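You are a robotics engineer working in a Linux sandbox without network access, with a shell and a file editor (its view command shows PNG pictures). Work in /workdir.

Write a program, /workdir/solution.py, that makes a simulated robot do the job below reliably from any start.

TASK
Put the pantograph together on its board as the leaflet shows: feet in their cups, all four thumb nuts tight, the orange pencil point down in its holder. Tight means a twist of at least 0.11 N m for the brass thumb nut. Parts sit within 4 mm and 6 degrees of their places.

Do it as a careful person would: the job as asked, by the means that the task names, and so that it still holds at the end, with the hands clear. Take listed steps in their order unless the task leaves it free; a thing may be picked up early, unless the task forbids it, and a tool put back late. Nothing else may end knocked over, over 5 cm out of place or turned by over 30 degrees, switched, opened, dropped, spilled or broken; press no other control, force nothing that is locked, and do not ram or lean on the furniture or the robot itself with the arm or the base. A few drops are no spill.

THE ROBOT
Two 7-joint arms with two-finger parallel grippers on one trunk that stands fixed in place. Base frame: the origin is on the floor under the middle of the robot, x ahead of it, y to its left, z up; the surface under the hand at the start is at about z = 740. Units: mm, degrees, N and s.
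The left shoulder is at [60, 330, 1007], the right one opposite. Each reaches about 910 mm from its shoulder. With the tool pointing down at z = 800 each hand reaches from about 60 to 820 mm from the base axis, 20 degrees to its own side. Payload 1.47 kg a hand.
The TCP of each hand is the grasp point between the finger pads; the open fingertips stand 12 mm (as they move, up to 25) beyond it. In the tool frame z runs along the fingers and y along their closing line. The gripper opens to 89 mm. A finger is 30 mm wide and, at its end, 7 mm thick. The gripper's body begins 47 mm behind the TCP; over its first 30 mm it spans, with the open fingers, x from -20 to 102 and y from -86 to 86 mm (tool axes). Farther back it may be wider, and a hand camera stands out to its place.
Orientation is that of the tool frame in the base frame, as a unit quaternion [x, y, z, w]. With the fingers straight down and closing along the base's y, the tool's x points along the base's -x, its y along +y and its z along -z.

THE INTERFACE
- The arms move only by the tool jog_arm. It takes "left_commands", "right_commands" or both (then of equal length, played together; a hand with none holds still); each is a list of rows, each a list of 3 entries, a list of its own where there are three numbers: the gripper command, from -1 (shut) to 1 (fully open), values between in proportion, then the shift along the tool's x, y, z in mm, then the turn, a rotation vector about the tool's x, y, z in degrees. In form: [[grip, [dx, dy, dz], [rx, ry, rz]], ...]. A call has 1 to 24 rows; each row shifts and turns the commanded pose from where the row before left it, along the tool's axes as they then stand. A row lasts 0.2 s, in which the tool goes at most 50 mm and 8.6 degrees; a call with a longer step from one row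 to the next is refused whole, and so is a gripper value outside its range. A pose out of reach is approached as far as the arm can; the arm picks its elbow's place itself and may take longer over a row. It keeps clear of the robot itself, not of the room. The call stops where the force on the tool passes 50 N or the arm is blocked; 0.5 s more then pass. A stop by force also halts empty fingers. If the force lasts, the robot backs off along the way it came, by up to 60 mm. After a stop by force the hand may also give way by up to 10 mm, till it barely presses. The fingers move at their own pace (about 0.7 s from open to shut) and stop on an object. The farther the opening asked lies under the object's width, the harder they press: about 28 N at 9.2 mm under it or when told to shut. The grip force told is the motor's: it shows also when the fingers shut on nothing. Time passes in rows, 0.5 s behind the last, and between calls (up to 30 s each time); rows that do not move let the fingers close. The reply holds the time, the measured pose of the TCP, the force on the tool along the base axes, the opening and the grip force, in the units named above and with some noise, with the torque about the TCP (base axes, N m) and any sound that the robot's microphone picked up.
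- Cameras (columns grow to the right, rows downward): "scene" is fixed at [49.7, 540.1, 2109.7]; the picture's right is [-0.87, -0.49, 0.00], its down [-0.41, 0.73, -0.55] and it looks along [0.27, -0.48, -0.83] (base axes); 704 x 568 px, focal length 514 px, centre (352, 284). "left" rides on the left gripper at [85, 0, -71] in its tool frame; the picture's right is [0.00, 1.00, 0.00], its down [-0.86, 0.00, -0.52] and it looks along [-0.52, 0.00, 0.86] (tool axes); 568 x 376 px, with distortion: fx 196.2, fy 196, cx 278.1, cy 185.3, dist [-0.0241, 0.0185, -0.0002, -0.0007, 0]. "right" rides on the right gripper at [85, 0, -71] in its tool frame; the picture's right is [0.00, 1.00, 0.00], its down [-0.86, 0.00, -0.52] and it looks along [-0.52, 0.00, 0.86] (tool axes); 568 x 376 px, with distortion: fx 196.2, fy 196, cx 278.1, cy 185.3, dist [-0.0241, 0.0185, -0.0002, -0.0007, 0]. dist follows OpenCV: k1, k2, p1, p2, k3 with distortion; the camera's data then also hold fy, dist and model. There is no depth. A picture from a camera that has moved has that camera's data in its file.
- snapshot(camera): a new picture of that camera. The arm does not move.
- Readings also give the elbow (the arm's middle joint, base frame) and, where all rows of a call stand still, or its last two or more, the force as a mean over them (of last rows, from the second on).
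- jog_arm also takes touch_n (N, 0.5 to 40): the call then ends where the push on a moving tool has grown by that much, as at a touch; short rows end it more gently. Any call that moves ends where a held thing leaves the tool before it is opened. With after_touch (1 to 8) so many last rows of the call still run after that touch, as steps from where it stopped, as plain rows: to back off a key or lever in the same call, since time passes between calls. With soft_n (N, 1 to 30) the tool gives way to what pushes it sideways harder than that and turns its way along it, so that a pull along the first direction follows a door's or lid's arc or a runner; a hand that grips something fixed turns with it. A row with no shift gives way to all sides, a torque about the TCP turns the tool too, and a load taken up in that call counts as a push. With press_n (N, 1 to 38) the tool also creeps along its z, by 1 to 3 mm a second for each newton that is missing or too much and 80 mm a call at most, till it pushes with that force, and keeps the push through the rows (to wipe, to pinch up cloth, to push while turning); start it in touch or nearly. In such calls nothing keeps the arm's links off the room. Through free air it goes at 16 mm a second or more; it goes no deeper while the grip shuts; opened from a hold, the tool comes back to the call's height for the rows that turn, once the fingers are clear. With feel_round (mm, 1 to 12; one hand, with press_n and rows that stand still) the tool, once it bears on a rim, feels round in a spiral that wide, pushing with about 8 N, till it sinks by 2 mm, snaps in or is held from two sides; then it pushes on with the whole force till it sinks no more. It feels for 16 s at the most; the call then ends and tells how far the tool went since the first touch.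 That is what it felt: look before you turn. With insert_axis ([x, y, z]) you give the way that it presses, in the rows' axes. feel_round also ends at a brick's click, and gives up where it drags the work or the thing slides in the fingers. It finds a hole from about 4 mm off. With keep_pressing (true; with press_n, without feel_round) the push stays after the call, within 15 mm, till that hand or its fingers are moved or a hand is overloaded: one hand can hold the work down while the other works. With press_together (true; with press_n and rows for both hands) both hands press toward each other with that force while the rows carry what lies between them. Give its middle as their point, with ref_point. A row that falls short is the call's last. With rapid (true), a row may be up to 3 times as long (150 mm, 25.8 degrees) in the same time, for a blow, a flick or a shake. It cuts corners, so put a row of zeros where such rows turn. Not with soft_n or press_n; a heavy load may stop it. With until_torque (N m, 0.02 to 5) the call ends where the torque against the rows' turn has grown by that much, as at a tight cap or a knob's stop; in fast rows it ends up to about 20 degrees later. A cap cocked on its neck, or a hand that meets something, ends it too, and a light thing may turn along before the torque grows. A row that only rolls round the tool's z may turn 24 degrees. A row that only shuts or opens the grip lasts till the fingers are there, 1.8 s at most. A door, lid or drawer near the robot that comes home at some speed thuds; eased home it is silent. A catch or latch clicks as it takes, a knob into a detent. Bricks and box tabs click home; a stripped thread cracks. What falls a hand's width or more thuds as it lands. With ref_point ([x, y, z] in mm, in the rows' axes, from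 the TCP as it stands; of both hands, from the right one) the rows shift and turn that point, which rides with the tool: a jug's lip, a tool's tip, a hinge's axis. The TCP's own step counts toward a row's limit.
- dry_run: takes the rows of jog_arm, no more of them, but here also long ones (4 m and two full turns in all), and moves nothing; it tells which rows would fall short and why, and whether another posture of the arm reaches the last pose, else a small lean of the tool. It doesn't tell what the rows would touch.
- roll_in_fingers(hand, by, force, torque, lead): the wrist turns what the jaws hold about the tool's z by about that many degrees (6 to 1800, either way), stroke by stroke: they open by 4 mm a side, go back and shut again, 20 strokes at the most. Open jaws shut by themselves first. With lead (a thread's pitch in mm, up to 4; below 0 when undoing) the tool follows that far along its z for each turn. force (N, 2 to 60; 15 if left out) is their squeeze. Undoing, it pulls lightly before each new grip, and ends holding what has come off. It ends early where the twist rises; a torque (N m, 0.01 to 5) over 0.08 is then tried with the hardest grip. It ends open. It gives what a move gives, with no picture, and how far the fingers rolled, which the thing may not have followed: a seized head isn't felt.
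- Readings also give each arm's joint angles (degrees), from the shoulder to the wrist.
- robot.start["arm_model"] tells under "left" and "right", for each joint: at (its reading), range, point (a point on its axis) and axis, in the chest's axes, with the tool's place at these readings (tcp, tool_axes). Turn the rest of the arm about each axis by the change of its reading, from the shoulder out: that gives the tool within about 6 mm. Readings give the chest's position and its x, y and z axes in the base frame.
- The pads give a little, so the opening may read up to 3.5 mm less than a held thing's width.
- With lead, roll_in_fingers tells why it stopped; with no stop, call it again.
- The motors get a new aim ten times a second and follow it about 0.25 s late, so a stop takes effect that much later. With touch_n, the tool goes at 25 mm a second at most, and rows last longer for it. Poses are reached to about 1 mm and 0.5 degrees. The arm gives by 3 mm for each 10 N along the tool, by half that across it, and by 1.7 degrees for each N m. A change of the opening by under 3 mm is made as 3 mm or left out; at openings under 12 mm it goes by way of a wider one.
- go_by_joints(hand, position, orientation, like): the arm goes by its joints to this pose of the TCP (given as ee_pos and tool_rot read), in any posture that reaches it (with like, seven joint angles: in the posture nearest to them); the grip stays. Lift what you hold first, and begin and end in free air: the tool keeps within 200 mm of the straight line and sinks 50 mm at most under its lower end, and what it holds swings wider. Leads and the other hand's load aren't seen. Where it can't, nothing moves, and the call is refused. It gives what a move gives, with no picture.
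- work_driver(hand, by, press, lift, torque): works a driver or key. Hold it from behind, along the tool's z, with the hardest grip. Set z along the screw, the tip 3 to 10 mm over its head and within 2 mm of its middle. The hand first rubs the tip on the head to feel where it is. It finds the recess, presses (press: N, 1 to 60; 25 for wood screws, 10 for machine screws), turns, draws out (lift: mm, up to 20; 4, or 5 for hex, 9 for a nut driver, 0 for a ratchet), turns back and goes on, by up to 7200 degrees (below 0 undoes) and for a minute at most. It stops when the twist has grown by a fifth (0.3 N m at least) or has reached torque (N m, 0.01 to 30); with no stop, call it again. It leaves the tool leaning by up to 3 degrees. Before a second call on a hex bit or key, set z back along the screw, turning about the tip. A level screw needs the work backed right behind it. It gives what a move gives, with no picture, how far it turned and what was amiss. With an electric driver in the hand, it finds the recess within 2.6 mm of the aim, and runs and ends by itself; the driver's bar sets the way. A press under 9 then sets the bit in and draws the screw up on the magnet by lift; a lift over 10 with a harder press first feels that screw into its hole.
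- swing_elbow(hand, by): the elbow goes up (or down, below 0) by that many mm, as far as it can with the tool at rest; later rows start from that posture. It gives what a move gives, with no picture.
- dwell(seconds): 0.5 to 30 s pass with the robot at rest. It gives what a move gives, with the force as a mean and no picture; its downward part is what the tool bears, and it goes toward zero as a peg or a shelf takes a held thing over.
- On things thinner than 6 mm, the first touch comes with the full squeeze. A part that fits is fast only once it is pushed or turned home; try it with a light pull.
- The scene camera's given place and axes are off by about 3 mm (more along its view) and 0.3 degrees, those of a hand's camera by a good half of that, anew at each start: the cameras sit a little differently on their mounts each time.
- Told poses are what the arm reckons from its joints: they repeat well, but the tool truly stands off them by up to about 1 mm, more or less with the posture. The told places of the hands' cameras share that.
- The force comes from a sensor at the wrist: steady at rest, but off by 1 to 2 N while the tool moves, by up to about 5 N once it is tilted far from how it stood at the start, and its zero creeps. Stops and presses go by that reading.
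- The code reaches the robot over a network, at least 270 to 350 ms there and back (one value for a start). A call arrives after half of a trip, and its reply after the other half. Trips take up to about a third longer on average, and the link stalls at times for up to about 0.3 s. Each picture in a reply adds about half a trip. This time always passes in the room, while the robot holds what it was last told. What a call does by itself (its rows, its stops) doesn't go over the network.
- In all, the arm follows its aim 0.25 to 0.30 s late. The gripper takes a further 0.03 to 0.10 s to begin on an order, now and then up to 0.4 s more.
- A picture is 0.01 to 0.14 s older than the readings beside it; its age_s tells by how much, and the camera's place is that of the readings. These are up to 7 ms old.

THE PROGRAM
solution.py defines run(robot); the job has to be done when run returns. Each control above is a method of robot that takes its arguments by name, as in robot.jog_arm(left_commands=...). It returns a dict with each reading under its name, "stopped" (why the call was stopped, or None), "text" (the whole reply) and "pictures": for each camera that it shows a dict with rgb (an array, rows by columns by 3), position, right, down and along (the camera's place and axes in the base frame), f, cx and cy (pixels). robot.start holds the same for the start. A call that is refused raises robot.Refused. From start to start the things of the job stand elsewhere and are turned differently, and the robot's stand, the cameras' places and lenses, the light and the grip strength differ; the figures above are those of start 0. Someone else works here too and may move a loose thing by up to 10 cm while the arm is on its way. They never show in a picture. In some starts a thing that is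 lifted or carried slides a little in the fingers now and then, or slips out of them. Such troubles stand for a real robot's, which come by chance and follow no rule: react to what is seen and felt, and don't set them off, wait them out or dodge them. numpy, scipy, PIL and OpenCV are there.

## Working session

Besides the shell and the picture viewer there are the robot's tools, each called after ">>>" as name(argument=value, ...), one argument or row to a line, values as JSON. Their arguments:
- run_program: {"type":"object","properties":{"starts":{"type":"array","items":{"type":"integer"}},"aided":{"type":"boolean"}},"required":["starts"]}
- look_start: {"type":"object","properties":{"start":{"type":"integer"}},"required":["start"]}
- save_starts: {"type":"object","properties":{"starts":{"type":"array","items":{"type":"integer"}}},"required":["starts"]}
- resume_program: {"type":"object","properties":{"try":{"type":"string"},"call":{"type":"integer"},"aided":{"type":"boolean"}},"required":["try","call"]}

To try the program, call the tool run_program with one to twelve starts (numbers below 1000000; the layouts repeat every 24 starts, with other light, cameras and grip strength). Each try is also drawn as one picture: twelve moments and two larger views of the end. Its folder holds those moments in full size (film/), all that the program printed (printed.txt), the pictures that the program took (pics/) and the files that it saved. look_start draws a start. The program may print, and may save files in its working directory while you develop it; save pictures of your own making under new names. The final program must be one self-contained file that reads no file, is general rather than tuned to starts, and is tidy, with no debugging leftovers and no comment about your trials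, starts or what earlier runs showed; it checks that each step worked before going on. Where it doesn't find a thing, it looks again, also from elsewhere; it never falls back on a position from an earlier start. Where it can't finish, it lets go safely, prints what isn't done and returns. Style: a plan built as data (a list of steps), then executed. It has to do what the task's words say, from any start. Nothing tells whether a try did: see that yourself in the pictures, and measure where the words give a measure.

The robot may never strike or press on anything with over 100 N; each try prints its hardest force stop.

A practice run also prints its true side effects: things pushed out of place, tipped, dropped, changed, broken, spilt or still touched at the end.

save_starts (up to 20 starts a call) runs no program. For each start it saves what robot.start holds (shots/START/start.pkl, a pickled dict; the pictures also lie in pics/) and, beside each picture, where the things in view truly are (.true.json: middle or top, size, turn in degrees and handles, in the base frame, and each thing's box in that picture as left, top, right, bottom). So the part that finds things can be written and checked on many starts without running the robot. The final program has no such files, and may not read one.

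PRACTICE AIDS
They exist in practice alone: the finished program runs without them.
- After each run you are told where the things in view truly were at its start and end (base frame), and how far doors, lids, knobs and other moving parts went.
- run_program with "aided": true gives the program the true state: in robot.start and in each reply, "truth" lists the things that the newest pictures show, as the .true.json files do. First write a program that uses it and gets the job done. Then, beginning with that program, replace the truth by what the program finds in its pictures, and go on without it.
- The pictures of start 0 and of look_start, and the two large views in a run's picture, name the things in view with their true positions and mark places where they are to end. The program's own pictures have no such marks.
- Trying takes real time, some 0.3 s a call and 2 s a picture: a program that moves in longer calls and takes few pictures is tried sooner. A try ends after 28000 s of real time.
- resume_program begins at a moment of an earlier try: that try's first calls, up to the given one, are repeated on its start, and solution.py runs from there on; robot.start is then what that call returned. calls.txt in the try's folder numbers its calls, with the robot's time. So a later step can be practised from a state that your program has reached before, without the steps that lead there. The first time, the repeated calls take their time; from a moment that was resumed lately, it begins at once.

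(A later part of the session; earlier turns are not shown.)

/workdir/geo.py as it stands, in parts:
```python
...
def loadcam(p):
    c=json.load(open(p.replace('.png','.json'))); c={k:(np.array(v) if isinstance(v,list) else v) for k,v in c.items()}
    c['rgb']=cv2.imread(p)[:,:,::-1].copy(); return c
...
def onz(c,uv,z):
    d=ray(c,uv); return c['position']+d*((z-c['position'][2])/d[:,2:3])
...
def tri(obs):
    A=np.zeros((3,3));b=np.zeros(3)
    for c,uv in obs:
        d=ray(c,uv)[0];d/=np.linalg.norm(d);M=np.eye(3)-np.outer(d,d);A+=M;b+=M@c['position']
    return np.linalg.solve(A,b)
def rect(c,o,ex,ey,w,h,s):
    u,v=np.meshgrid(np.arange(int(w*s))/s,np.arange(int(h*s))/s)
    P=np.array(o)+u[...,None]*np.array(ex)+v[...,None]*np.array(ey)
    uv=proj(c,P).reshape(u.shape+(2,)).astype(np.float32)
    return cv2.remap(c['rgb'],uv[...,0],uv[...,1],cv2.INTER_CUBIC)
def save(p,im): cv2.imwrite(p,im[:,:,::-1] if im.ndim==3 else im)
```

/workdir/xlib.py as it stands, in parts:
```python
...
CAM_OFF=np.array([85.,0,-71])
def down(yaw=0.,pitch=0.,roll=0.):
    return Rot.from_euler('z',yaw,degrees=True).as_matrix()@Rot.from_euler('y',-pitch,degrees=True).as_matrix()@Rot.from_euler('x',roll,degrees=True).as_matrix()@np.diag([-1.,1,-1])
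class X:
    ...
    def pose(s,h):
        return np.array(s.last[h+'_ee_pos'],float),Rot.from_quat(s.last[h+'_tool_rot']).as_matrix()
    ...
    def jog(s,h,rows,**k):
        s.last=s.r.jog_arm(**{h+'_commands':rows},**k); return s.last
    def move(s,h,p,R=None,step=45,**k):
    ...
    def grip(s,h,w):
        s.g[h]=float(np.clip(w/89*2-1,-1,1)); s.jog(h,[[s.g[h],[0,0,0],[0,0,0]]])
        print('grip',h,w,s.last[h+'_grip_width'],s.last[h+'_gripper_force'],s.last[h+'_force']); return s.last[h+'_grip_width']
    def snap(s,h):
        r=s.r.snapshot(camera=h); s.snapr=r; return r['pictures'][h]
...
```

```bash
cd /workdir; ls runs/003_start0 runs/003_start0/pics; head -c 1500 runs/003_start0/printed.txt; head -30 runs/003_start0/calls.txt | cut -c1-150
```

```text
runs/003_start0:
calls.txt
film
film.png
pics
printed.txt
solution.py

runs/003_start0/pics:
000_left.json
000_left.png
000_right.json
000_right.png
000_scene.json
000_scene.png
004_left.json
004_left.png
006_left.json
006_left.png
008_left.json
008_left.png
011_left.json
011_left.png
013_left.json
013_left.png
015_left.json
015_left.png
018_left.json
018_left.png
022_left.json
022_left.png
024_left.json
024_left.png
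027_left.json
027_left.png
031_left.json
031_left.png
035_right.json
035_right.png
move left [ 600  200 1000] err [-0.7  0.3  1.2] 0.11 F [-0.2, 0.1, -0.3] J [44.7, 18.7, -37.1, 91.6, 11.6, 73.7, -174.4] t 2.8 
clock: 2.8
left_ee_pos: [599.3, 200.3, 1001.2]
left_tool_rot: [0.001, 1.0, 0.0, 0.0]
left_force: [-0.2, 0.1, -0.3]
left_ft_torque: [-0.01, -0.04, -0.01]
left_grip_width: 88.8
left_gripper_force: 0.1
left_joint angles: [44.7, 18.7, -37.1, 91.6, 11.6, 73.7, -174.4]
left_elbow: [177.2, 259.1, 1271.0]
right_ee_pos: [595.5, -260.7, 985.6]
right_tool_rot: [0.0, 1.0, 0.0, 0.0]
right_force: [0.2, -0.4, 0.5]
right_ft_torque: [0.07, 0.02, 0.02]
right_grip_width: 88.8
right_gripper_force: 0.1
right_joint angles: [-54.0, 41.0, 83.5, 95.3, -41.3, 81.7, -145.4]
right_elbow: [218.0, -459.0, 1223.7]
left joints allow a turn about the tool's z of: [0.0, -360.0]
chest position: [-0.0, 0.0, 1007.0]
chest axes: [[1.0, 0.0, 0.0], [0.0, 1.0, 0.0], [0.0, 0.0, 1.0]]
dict_keys(['stopped', 'text', 'clock', 'left_ee_pos', 'left_tool_rot', 'left_force', 'left_ft_torque', 'left_grip_width', 'left_gripper_force', 'left_joint angles', 'left_elbow', 'right_ee_pos', 'right_tool_rot', 'right_force', 'right_ft_torque', 'right_grip_width', 'right_gripper_force', 'right_joint angles', 'right_elbow', "left joints allow a turn about the tool's z of", 'chest position', 'chest axes', 'truth', 'pictures']) dict_keys([])
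move left [872.1 163.6 984.8] err [-11.4   1.9   0.9] 1.04 F [-0.3, -0.2, -0.5] J [20.7, 70.2, -34.3, 18.7, 18.3, 63.9, -154.2] t 5.3 
taken
move left [992.6 324.7 990.4] err1 2.8 s jog_arm
2 5.3 s jog_arm
3 5.7 s snapshot
4 7.8 s jog_arm
5 8.1 s snapshot
6 9.3 s jog_arm
7 9.7 s snapshot
8 11.0 s jog_arm
9 11.3 s snapshot
10 12.6 s jog_arm
11 12.9 s snapshot
12 14.2 s jog_arm
13 14.5 s snapshot
14 16.6 s jog_arm
15 16.9 s snapshot
16 20.1 s jog_arm
17 21.8 s jog_arm
18 22.1 s snapshot
19 24.8 s jog_arm
20 25.2 s snapshot
21 27.1 s jog_arm
22 27.4 s snapshot
23 30.3 s jog_arm
24 32.6 s jog_arm
25 33.0 s snapshot
26 36.0 s jog_arm
27 38.0 s jog_arm
28 38.3 s snapshot
```

```bash
cd /workdir; python3 -c "
from geo import *
c=loadcam('runs/003_start0/pics/004_left.png')
im=c['rgb'][::-1,::-1]
save('v/a.png',cv2.resize(im,None,fx=3,fy=3,interpolation=cv2.INTER_CUBIC))
"
```

```text
(no output)
```

View /workdir/v/a.png

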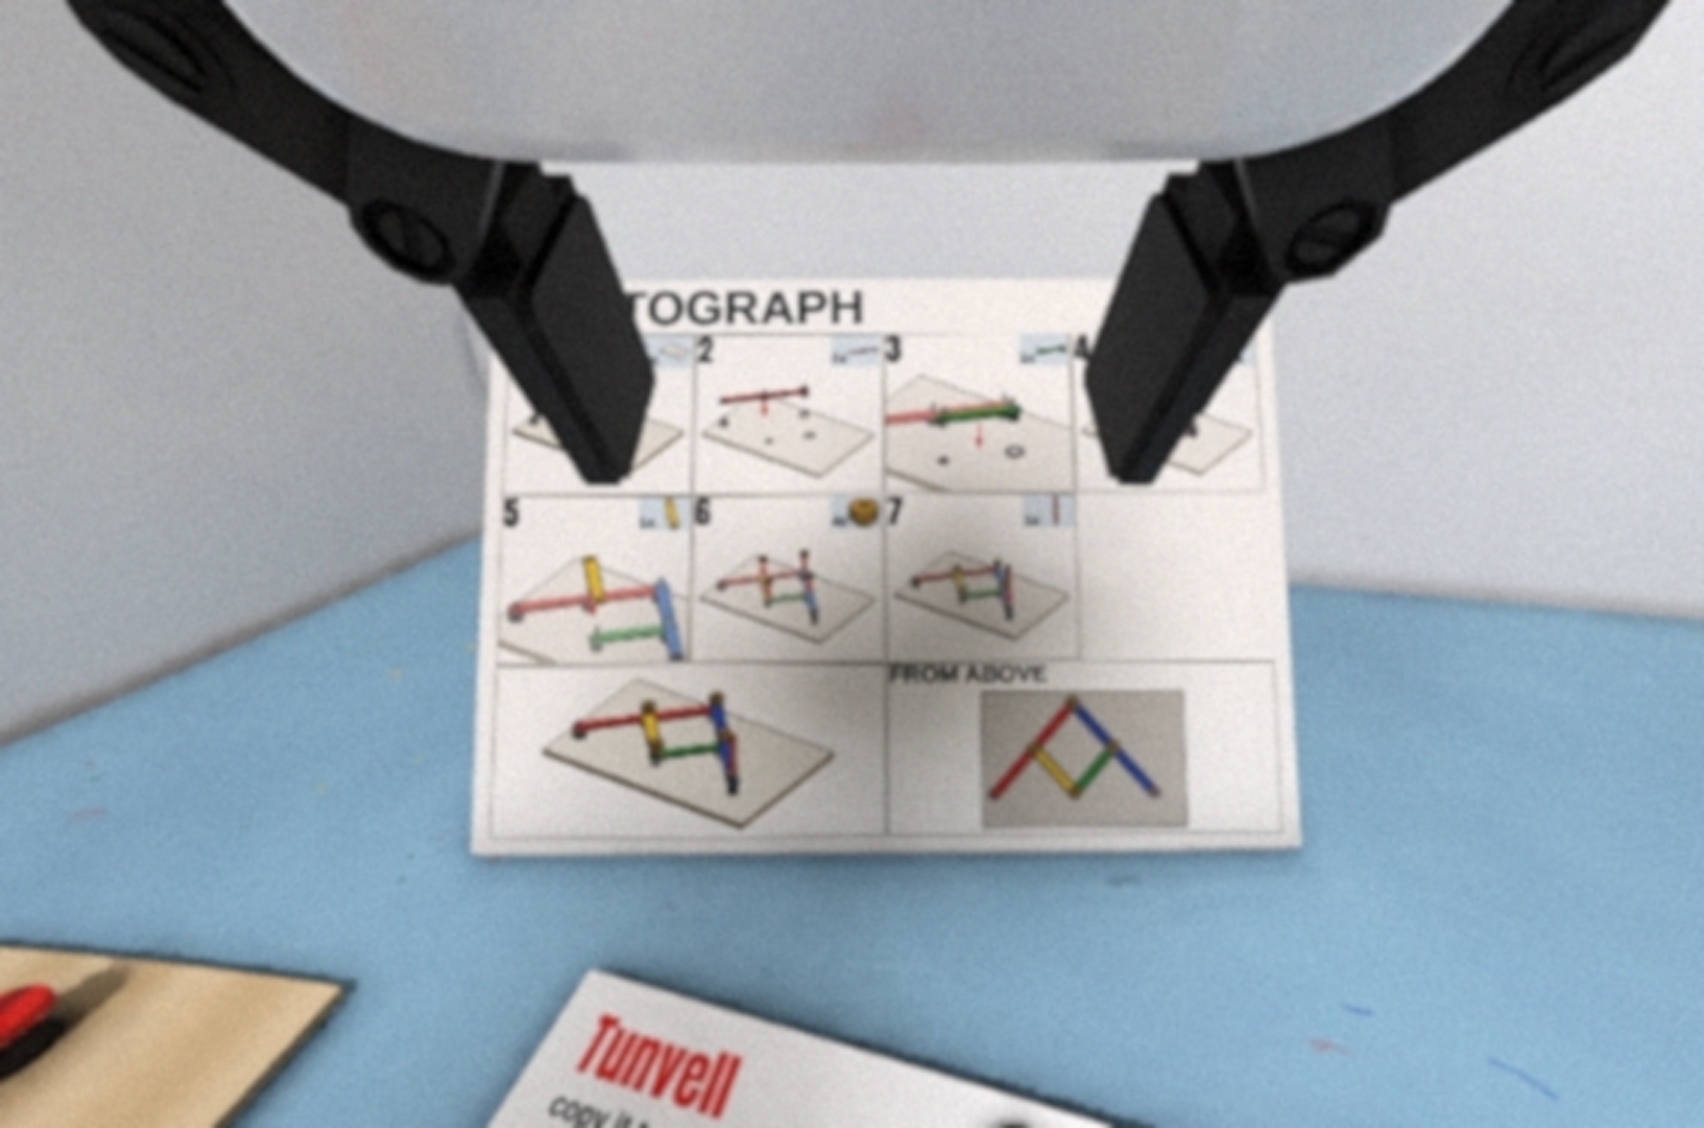

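```bash
cd /workdir; cat > mont.py <<'EOF'
import sys,cv2,numpy as np
def mont(ims,cols,out,s=1.0):
    ims=[cv2.resize(i,None,fx=s,fy=s,interpolation=cv2.INTER_CUBIC if s>=1 else cv2.INTER_AREA) for i in ims]
    h=max(i.shape[0] for i in ims);w=max(i.shape[1] for i in ims)
    rows=-(-len(ims)//cols);M=np.zeros((rows*h,cols*w,3),np.uint8)
    for k,i in enumerate(ims):
        if i.ndim==2:i=np.dstack([i]*3)
        M[k//cols*h:k//cols*h+i.shape[0],k%cols*w:k%cols*w+i.shape[1]]=i
    cv2.imwrite(out,M)
if __name__=='__main__':
    mont([cv2.imread(p) for p in sys.argv[4:]],int(sys.argv[2]),sys.argv[1],float(sys.argv[3]))
EOF
cd runs/003_start0/pics; python3 ../../../mont.py /workdir/v/a.png 2 1.5 022_left.png 024_left.png 031_left.png 035_right.png
```

```text
(no output)
```

View /workdir/v/a.png

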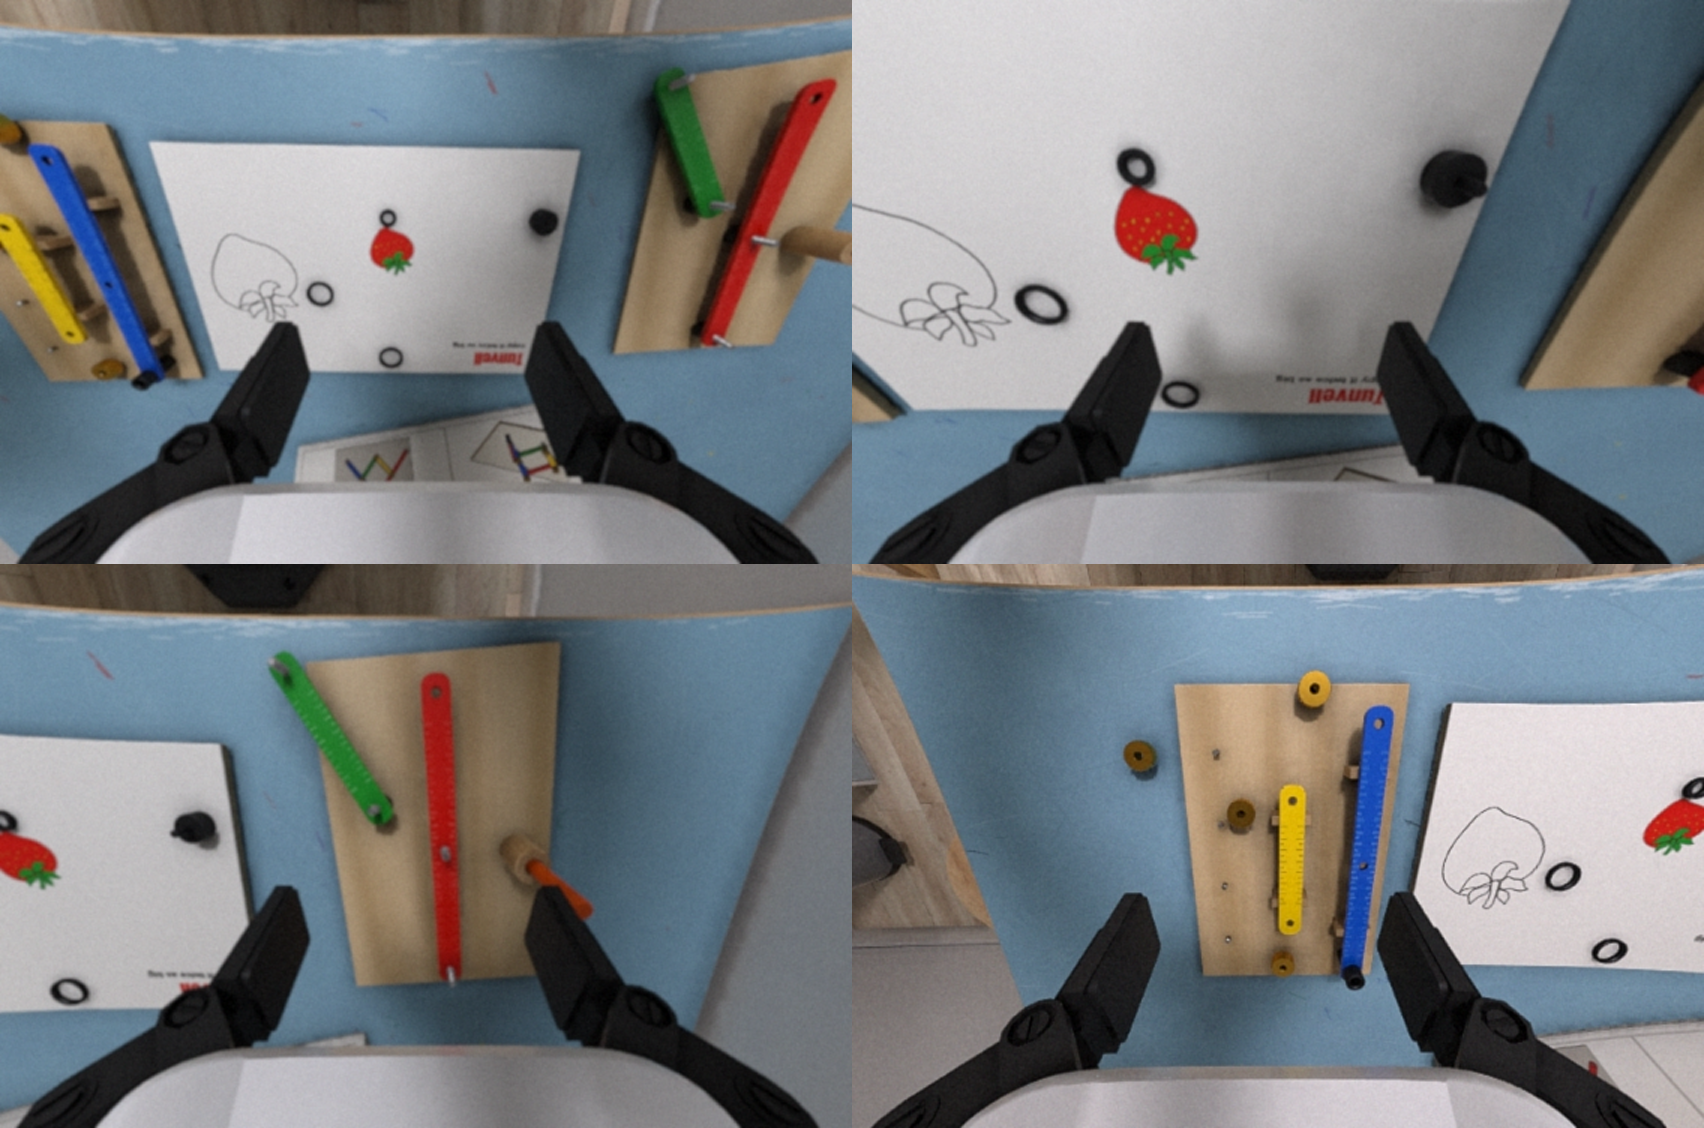

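```bash
cd /workdir; python3 -c "
from geo import *
c=loadcam('runs/003_start0/pics/022_left.png')
print(onz(c,np.array([(150,142),(579,150),(217,370)])/1.5,749))
print(onz(c,np.array([(388,218),(320,293),(391,357)])/1.5,751), onz(c,np.array([(541,222)])/1.5,760))
c2=loadcam('runs/003_start0/pics/024_left.png')
for a,b in [((388,218),(1136,166)),((320,293),(1041,303)),((391,357),(1180,393))]:
    print(tri([(c,np.array(a)/1.5),(c2,(np.array(b)-[852,0])/1.5)]))
im=rect(c,[560,-150,749],[0,1,0],[1,0,0],500,340,2); im2=rect(c2,[560,-150,749],[0,1,0],[1,0,0],500,340,2)
save('v/a.png',np.vstack([im,im2]))
"
```

```text
[[607.54915349 -89.18369796 749.        ]
 [615.84232472 288.95862778 749.        ]
 [858.9670281  -99.81552533 749.        ]]
[[675.22158129 116.78614034 751.        ]
 [754.5613827   40.8273863  751.        ]
 [838.54486208 112.96412094 751.        ]] [[677.79960332 260.39831842 760.        ]]
[675.06545013 116.80093719 751.00562283]
[754.47048731  40.87096436 751.13494635]
[839.00454663 112.73391135 750.22743014]
```

View /workdir/v/a.png

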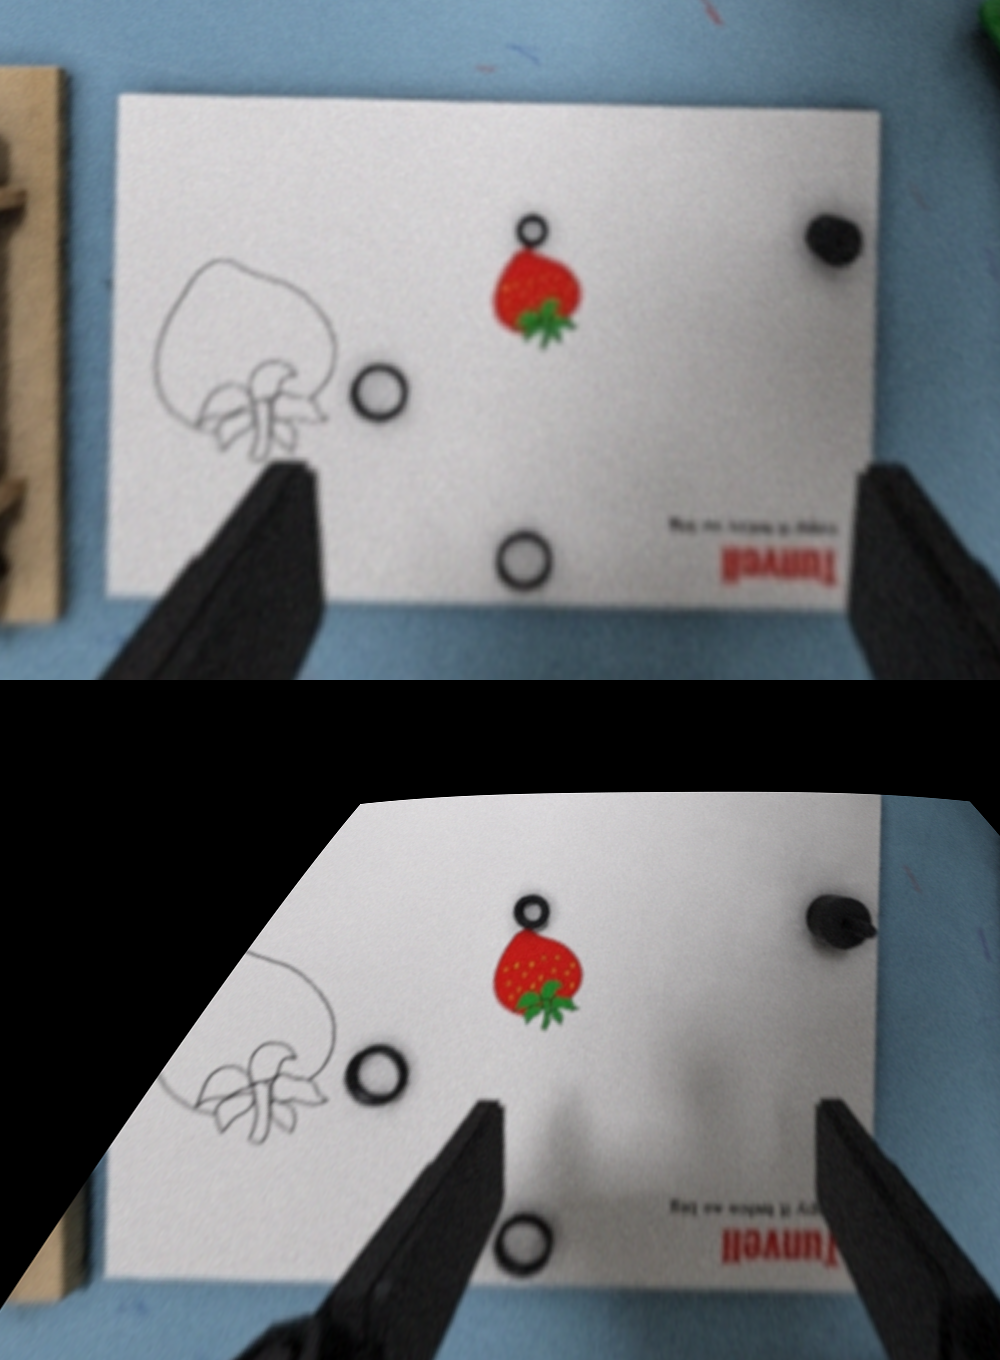

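```bash
cd /workdir; cat > truth.py <<'EOF'
import json,numpy as np
def things(s):
    T={}
    for c in ['scene','left','right']:
        for t in json.load(open(f'/workdir/shots/{s%24}/pics/000_{c}.true.json'))['things']:
            T[(t['name'],tuple(t['centre']))]=t
    return list(T.values())
EOF
python3 -c "
from truth import *
pts=dict(O=(-165,-62),Mr=(-90,18.5),A=(-15,99),T=(-15,-62),Mb=(60,18.5),P=(135,-62))
for s in range(24):
    b=[t for t in things(s) if t['name']=='pantograph board'][0]
    a=np.radians(b['yaw']);R=np.array([[np.cos(a),-np.sin(a)],[np.sin(a),np.cos(a)]])
    o=f'{s:2d} {b[\"yaw\"]:5.0f} '
    for k,p in pts.items():
        q=b['centre'][:2]+R@p
        o+=f'{k}({q[0]:.0f},{q[1]:4.0f}) L{np.hypot(*(q-[60,330])):.0f} R{np.hypot(*(q-[60,-330])):.0f}| '
    print(o)
"
cat >> xlib.py <<'EOF'
def ori(az,tilt):
    return Rot.from_euler('z',az,degrees=True).as_matrix()@Rot.from_euler('y',-tilt,degrees=True).as_matrix()@np.diag([1.,-1,-1])
EOF
cat > e2.py <<'EOF'
def side(x,h,t,yaw,z=815,back=75,pitch=22):
    R=down(yaw,pitch); d=np.array([math.cos(math.radians(yaw)),math.sin(math.radians(yaw)),0])
    cam=np.array([t[0],t[1],0])-d*back; p=cam-R@CAM_OFF; p[2]=z
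    x.move(h,p,R); x.snap(h)
def run(robot):
    x=X(robot)
    x.move('right',[600,-250,900],down(0))
    side(x,'right',[601,-195],0,z=812)
    side(x,'right',[647,-332],0,z=805)
    x.move('right',[600,-300,900],down(60))
    side(x,'right',[735,-210],80,z=822,back=70)
    side(x,'right',[800,-170],30,z=830,back=90)
    x.move('right',[560,-300,950],down(60))
    x.move('left',[600,250,900],down(0))
    side(x,'left',[680,264],10,z=815)
    side(x,'left',[675,117],10,z=790,back=60)
    side(x,'left',[754,41],0,z=790,back=60)
    x.move('left',[600,250,900],down(60))
    side(x,'left',[660,410],70,z=825)
    side(x,'left',[570,350],90,z=825)
    x.move('left',[600,350,950],down(30))
    side(x,'left',[700,500],20,z=900)
EOF
cat xlib.py e2.py > solution.py
```

```text
 0   -91 O(679, 266) L622 R859| Mr(758, 190) L712 R870| A(837, 113) L807 R895| T(676, 116) L652 R761| Mb(755,  40) L754 R788| P(674, -34) L713 R681| 
 1    87 O(711, -92) L776 R693| Mr(635, -13) L669 R656| A(558,  66) L564 R637| T(719,  58) L713 R765| Mb(643, 137) L614 R747| P(727, 208) L678 R857| 
 2   -95 O(668, 215) L618 R816| Mr(741, 133) L709 R824| A(815,  51) L805 R846| T(655,  65) L651 R714| Mb(728, -16) L753 R738| P(641, -84) L714 R631| 
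 3   -91 O(667, 231) L615 R826| Mr(746, 155) L708 R840| A(825,  78) L806 R867| T(664,  81) L654 R731| Mb(743,   5) L757 R761| P(662, -69) L722 R656| 
 4   -92 O(638, 174) L598 R767| Mr(716,  96) L696 R782| A(793,  19) L797 R812| T(633,  24) L649 R673| Mb(710, -54) L755 R707| P(627,-126) L728 R603| 
 5   -88 O(649, 252) L594 R828| Mr(732, 180) L689 R844| A(815, 107) L788 R873| T(655, 102) L637 R735| Mb(738,  30) L741 R767| P(660, -48) L709 R663| 
 6   -92 O(646, 293) L587 R855| Mr(724, 215) L673 R859| A(801, 138) L766 R877| T(641, 143) L610 R749| Mb(718,  65) L710 R768| P(635,  -7) L667 R660| 
 7   -87 O(593, 281) L536 R811| Mr(678, 210) L629 R820| A(762, 139) L728 R844| T(601, 131) L577 R711| Mb(686,  60) L681 R737| P(609, -19) L651 R631| 
 8   -88 O(639, 210) L592 R792| Mr(722, 138) L690 R811| A(805,  65) L791 R844| T(645,  60) L644 R703| Mb(728, -12) L750 R739| P(650, -90) L724 R637| 
 9  -174 O(842, 204) L792 R947| Mr(775, 116) L747 R843| A(709,  28) L716 R741| T(692, 188) L648 R818| Mb(626, 100) L611 R711| P(543, 173) L508 R697| 
10   -93 O(659, 229) L607 R819| Mr(735, 150) L699 R828| A(812,  71) L795 R852| T(651,  79) L642 R719| Mb(727,   0) L744 R745| P(643, -71) L707 R638| 
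11     4 O(522, -70) L611 R530| Mr(591,  15) L617 R633| A(660, 101) L642 R739| T(671, -60) L725 R668| Mb(741,  26) L746 R768| P(821, -49) L850 R811| 
12   -90 O(623, 218) L574 R786| Mr(704, 143) L670 R799| A(784,  68) L770 R826| T(623,  68) L621 R689| Mb(704,  -7) L726 R720| P(623, -82) L698 R615| 
13   -94 O(645, 126) L619 R741| Mr(720,  45) L718 R759| A(795, -35) L820 R792| T(634, -24) L674 R651| Mb(709,-104) L781 R687| P(624,-173) L756 R585| 
14   -93 O(588, 227) L538 R767| Mr(664, 148) L631 R770| A(741,  69) L729 R789| T(580,  77) L578 R660| Mb(656,  -2) L682 R681| P(572, -73) L651 R573| 
15   -82 O(574, 218) L526 R751| Mr(664, 155) L629 R774| A(754,  92) L734 R812| T(595,  69) L595 R667| Mb(685,   6) L704 R709| P(615, -79) L690 R609| 
16   -94 O(664, 287) L605 R863| Mr(739, 206) L690 R865| A(814, 126) L781 R881| T(653, 137) L624 R755| Mb(728,  57) L722 R772| P(643, -12) L676 R664| 
17   -91 O(597, 176) L559 R738| Mr(676, 100) L658 R751| A(755,  23) L760 R780| T(594,  26) L615 R642| Mb(673, -50) L722 R674| P(592,-124) L699 R570| 
18     1 O(513,  14) L552 R569| Mr(587,  96) L576 R677| A(660, 178) L619 R786| T(663,  17) L680 R696| Mb(737,  99) L715 R801| P(813,  19) L815 R830| 
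19   176 O(855,  18) L854 R868| Mr(774, -57) L812 R765| A(694,-132) L784 R664| T(705,  29) L712 R738| Mb(625, -46) L679 R632| P(556,  39) L575 R618| 
20   -87 O(630, 212) L583 R787| Mr(715, 141) L682 R806| A(799,  70) L783 R840| T(638,  62) L637 R698| Mb(723,  -9) L744 R736| P(646, -88) L720 R634| 
21     0 O(519,-162) L673 R489| Mr(594, -82) L674 R589| A(669,  -1) L693 R692| T(669,-162) L783 R632| Mb(744, -82) L798 R728| P(819,-162) L905 R777| 
22   -84 O(595, 221) L546 R768| Mr(683, 154) L647 R789| A(771,  88) L751 R825| T(611,  71) L608 R682| Mb(699,   5) L716 R721| P(626, -78) L698 R620| 
23   -90 O(588, 261) L532 R793| Mr(668, 186) L625 R798| A(749, 111) L723 R818| T(588, 111) L572 R688| Mb(668,  36) L676 R710| P(588, -39) L644 R603| 
```

>>> run_program(
  starts=[0],
  aided=true,
)

```text
start 0: the program ran to its end; ended at 39 s after 26 calls; force stops 0; side effects: none; picture: runs/004_start0/film.png
truly, at the start (base frame, mm): pantograph board middle [738.0, 100.0, 760.0], turned -91.0 degrees; red pantograph bar middle [696.0, 461.0, 768.0], turned 4.0 degrees; green pantograph bar middle [617.0, 381.0, 764.0], turned 33.0 degrees; blue pantograph bar middle [735.0, -150.0, 770.0], turned 0.0 degrees; yellow pantograph bar middle [735.0, -210.0, 773.0], turned 0.0 degrees; jumbo pencil middle [701.0, 522.0, 801.0], turned -86.0 degrees; brass thumb nut middle [647.0, -332.0, 748.0], turned -113.0 degrees; brass thumb nut middle [693.0, -251.0, 757.0], turned 158.0 degrees; brass thumb nut middle [601.0, -195.0, 757.0], turned 61.0 degrees; brass thumb nut middle [850.0, -215.0, 757.0], turned -167.0 degrees; upper bar board middle [735.0, -210.0, 755.0], turned -90.0 degrees
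truly, at the end (base frame, mm): pantograph board middle [738.0, 100.0, 760.0], turned -91.0 degrees; red pantograph bar middle [696.0, 461.0, 768.0], turned 4.0 degrees; green pantograph bar middle [617.0, 381.0, 764.0], turned 33.0 degrees; blue pantograph bar middle [735.0, -150.0, 770.0], turned 0.0 degrees; yellow pantograph bar middle [735.0, -210.0, 773.0], turned 0.0 degrees; jumbo pencil middle [701.0, 522.0, 801.0], turned -86.0 degrees; brass thumb nut middle [647.0, -332.0, 748.0], turned -113.0 degrees; brass thumb nut middle [693.0, -251.0, 757.0], turned 158.0 degrees; brass thumb nut middle [601.0, -195.0, 757.0], turned 61.0 degrees; brass thumb nut middle [850.0, -215.0, 757.0], turned -167.0 degrees; upper bar board middle [735.0, -210.0, 755.0], turned -90.0 degrees; lower bar board middle [696.0, 461.0, 765.0], turned -86.0 degrees; pantograph leaflet middle [1048.0, 203.0, 873.0], turned -77.0 degrees
move right [ 600 -250  900] err [-0.1  0.1 -0.4] 0.11 F [-0.1, -0.6, 0.2] J [-50.5, 45.5, 76.1, 102.0, -46.9, 71.8, -141.5] t 1.3 
move right [ 631.4 -195.   812. ] err [0.4 0.  0.7] 0.19 F [0.4, 0.3, 0.6] J [-42.4, 46.3, 62.7, 114.2, -77.1, 41.8, -115.2] t 2.8 
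move right [ 677.4 -332.   805. ] err [-0.3  0.5 -0.9] 0.26 F [-0.3, -0.1, 0.0] J [-53.6, 51.5, 60.2, 108.1, -74.0, 38.4, -134.3] t 5.0 
move right [ 600 -300  900] err [ 25.6 -10.9 -31.9] 21.54 F [0.6, -0.9, 0.2] J [-60.8, 85.9, 100.8, 104.7, -86.3, 91.9, -175.5] t 7.6 
move right [ 741.1 -175.1  822. ] err [-114.7 -134.6   45.6] 43.09 F [0.2, 0.1, 0.2] J [-59.5, 90.3, 103.9, 104.4, -90.0, 96.3, -175.1] t 8.7 
move right [ 813.3 -162.3  830. ] err [-0.1 -0.7 -0.5] 0.23 F [0.5, -0.6, 0.1] J [-20.3, 93.6, 101.2, 56.4, -101.3, 75.6, -174.7] t 11.3 
move right [ 560 -300  950] err [204.4 109.9 -97.1] 30.37 F [0.0, -0.3, 0.3] J [-31.9, 87.7, 96.2, 72.2, -92.3, 78.8, -174.9] t 13.2 
move left [600 250 900] err [0.6 0.8 0.1] 0.16 F [0.3, -0.2, 0.2] J [21.1, 18.7, -14.2, 104.8, 5.4, 57.2, -175.5] t 15.7 
move left [709.9 269.3 815. ] err [-0.6 -0.3  0.6] 0.23 F [0.3, -0.6, 0.3] J [17.0, 34.4, -11.7, 104.4, -1.2, 21.0, -160.3] t 17.4 
move left [719.7 124.9 790. ] err [0.2 2.1 0. ] 0.12 F [0.1, -0.1, 0.0] J [30.8, 44.7, -14.3, 91.2, -3.7, 26.2, -144.6] t 20.5 
move left [799.4  41.  790. ] err [-0.3 -1.9  1.4] 0.27 F [-0.2, -0.2, 0.0] J [26.2, 69.2, -6.7, 45.0, -3.7, 45.7, -152.9] t 23.3 
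move left [600 250 900] err [ 0.1 -0.6 -0.9] 0.39 F [-0.2, -0.1, -0.1] J [25.9, 19.1, -19.4, 105.0, 7.1, 57.1, -116.5] t 27.1 
move left [670.4 438.6 825. ] err [-0.6 -0.3 -0.9] 0.54 F [0.1, -0.3, -0.2] J [22.5, 37.0, -32.1, 101.1, -1.8, 37.5, -111.2] t 29.8 
move left [570.  380.4 825. ] err [ 0.9 -0.   0.1] 0.4 F [-0.1, -0.3, 0.1] J [40.5, 26.2, -41.2, 117.8, -7.9, 43.2, -82.1] t 32.5 
move left [600 350 950] err [0.1 0.3 0.3] 0.36 F [0.0, -0.3, -0.3] J [20.6, 15.6, -25.6, 101.7, 7.8, 64.4, -157.6] t 35.5 
move left [728.6 510.4 900. ] err [-0.7 -0.   1.8] 0.06 F [-0.3, 0.2, 0.0] J [-9.3, 32.4, -6.6, 91.3, 2.2, 34.5, -175.6] t 38.3
```

```bash
cd /workdir; ls runs/004_start0/pics/*.png | xargs -n1 basename | tr '\n' ' '; python3 -c "
import glob,cv2
from mont import mont
f=sorted(glob.glob('runs/004_start0/pics/*.png'))[3:]
ims=[cv2.imread(p)[::-1,::-1][100:,60:-60] for p in f]
mont([ims[i] for i in (0,1,4,5,7,8)],2,'v/a.png',2)
"
```

```text
000_left.png 000_right.png 000_scene.png 003_right.png 006_right.png 009_right.png 012_right.png 017_left.png 019_left.png 022_left.png 026_left.png 028_left.png 032_left.png 
```

View /workdir/v/a.png

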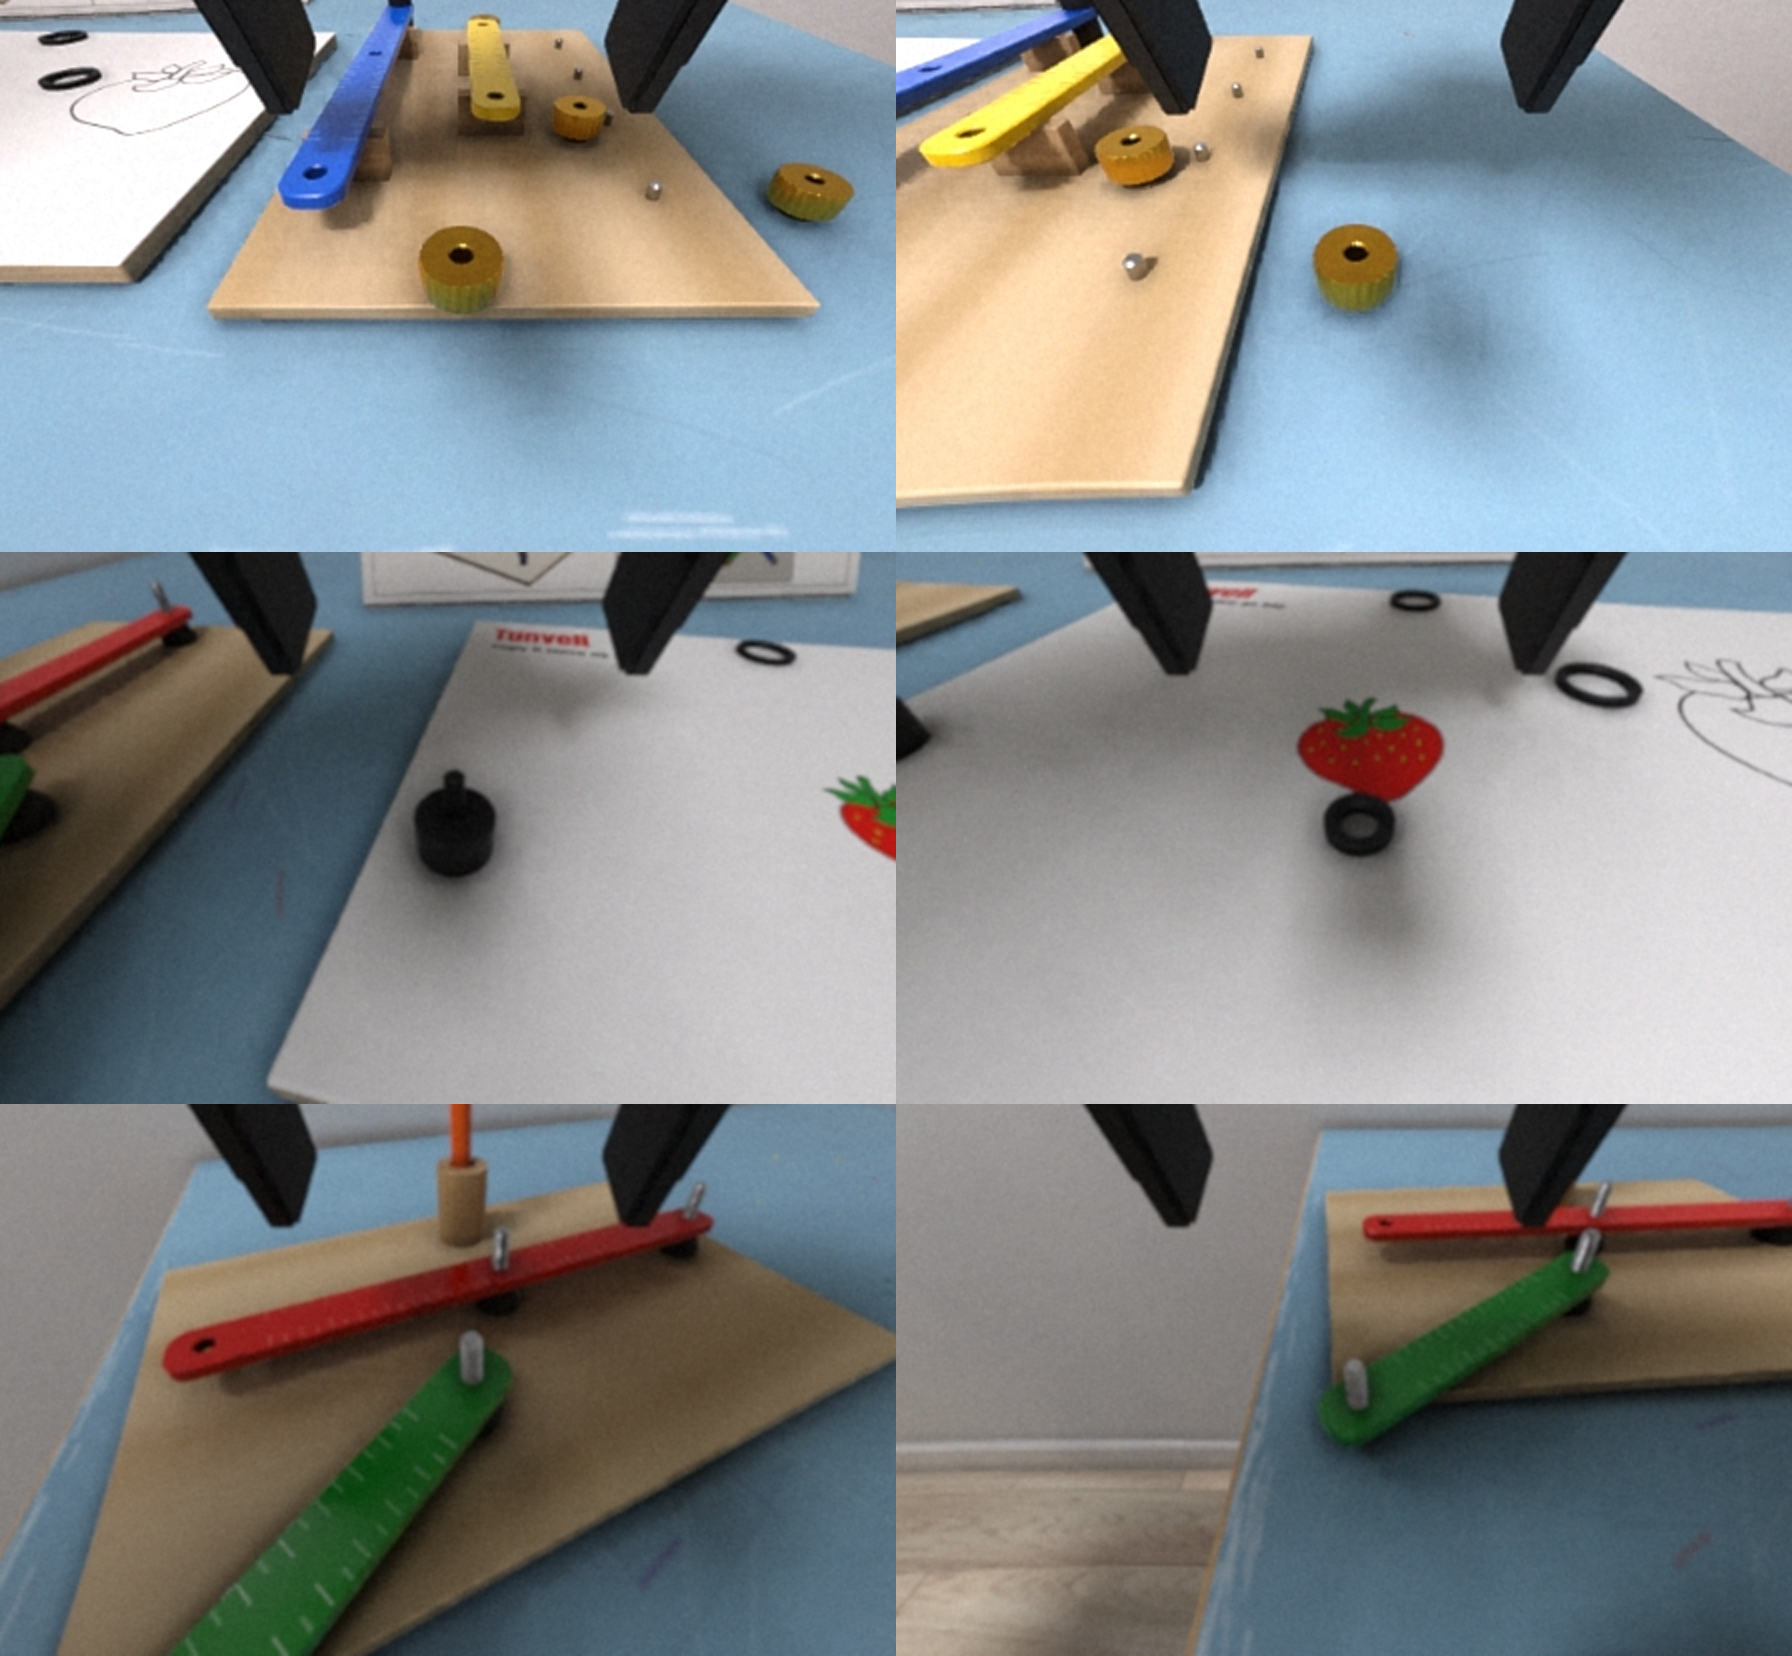

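```bash
cd /workdir
cat >> xlib.py <<'EOF'
def swing(x,h,p,az,tilt,**k):
    p0,R0=x.pose(h); y=-R0[:,1]; az0=math.degrees(math.atan2(y[1],y[0]))-90
    t0=math.degrees(math.asin(np.clip(R0[2,0],-1,1)))
    d=(az-az0+180)%360-180
    if abs(d)>120:
        j=x.last[h+'_joint angles'][6]*(1 if h=='left' else -1)
        d=min((d,d-360,d+360),key=lambda e:abs(j+e))
    n=max(1,math.ceil(np.linalg.norm(np.array(p)-p0)/40),math.ceil(math.hypot(d,tilt-t0)/8)); rows=[]; pa,Ra=p0,R0
    for i in range(1,n+1):
        pb=p0+(np.array(p)-p0)*i/n; Rb=ori(az0+d*i/n,t0+(tilt-t0)*i/n)
        rows.append([x.g[h],(Ra.T@(pb-pa)).tolist(),Rot.from_matrix(Ra.T@Rb).as_rotvec(degrees=True).tolist()]); pa,Ra=pb,Rb
    for i in range(0,len(rows),24):
        x.jog(h,rows[i:i+24],**k)
        if x.last['stopped']: break
    p1,R1=x.pose(h)
    print('swing',h,np.round(p,1),az,tilt,'err',np.round(p1-p,1),round(np.degrees(Rot.from_matrix(Rb.T@R1).magnitude()),2),'F',x.last[h+'_force'],'J',x.last[h+'_joint angles'],'t',x.last['clock'],x.last['stopped'] or '')
EOF
cat > e3.py <<'EOF'
def run(robot):
    x=X(robot)
    swing(x,'left',[560,300,950],0,10)
    swing(x,'right',[560,-300,950],0,10)
    def rep(t): print(t,x.last['left_ee_pos'],x.last['left_tool_rot'],x.last['left_force'],x.last['clock'])
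    swing(x,'left',[790,150,850],-14,30); rep('a')
    for i in range(2):
        x.last=robot.dwell(seconds=0.5); rep('dwell')
    for d in [0,0.3,0.3,0.3,-0.3,-0.3,1,1,-2,10,-10,0]:
        x.jog('left',[[1,[0,d,0],[0,0,0]]]); rep(d)
    for d in [0.3,0.3,-0.3,-0.3,2,-2]:
        x.jog('left',[[1,[d,0,0],[0,0,0]]]); rep(('x',d))
    print(robot.dry_run(left_commands=[[1,[0,0,200],[0,0,0]]]))
    swing(x,'left',[600,300,930],0,0)
    # finger length against opening: touch the table
    swing(x,'left',[570,200,800],0,0)
    for w in [89,50,32,24,20,10,0]:
        x.grip('left',w)
        x.jog('left',[[x.g['left'],[0,0,4],[0,0,0]]]*14,touch_n=3); print(w,x.last['left_ee_pos'],x.last['left_force'],x.last['stopped'])
        x.jog('left',[[x.g['left'],[0,0,-18],[0,0,0]]])
        x.snap('left')
    x.grip('left',24)
    for t in [15,30,45]:
        swing(x,'left',[570,200,785],0,t)
        x.move('left',[570,200,745],step=4,touch_n=3)
        x.move('left',[570,200,790])
    swing(x,'left',[570,200,950],0,0)
EOF
cat xlib.py e3.py > solution.py
```

```text
(no output)
```

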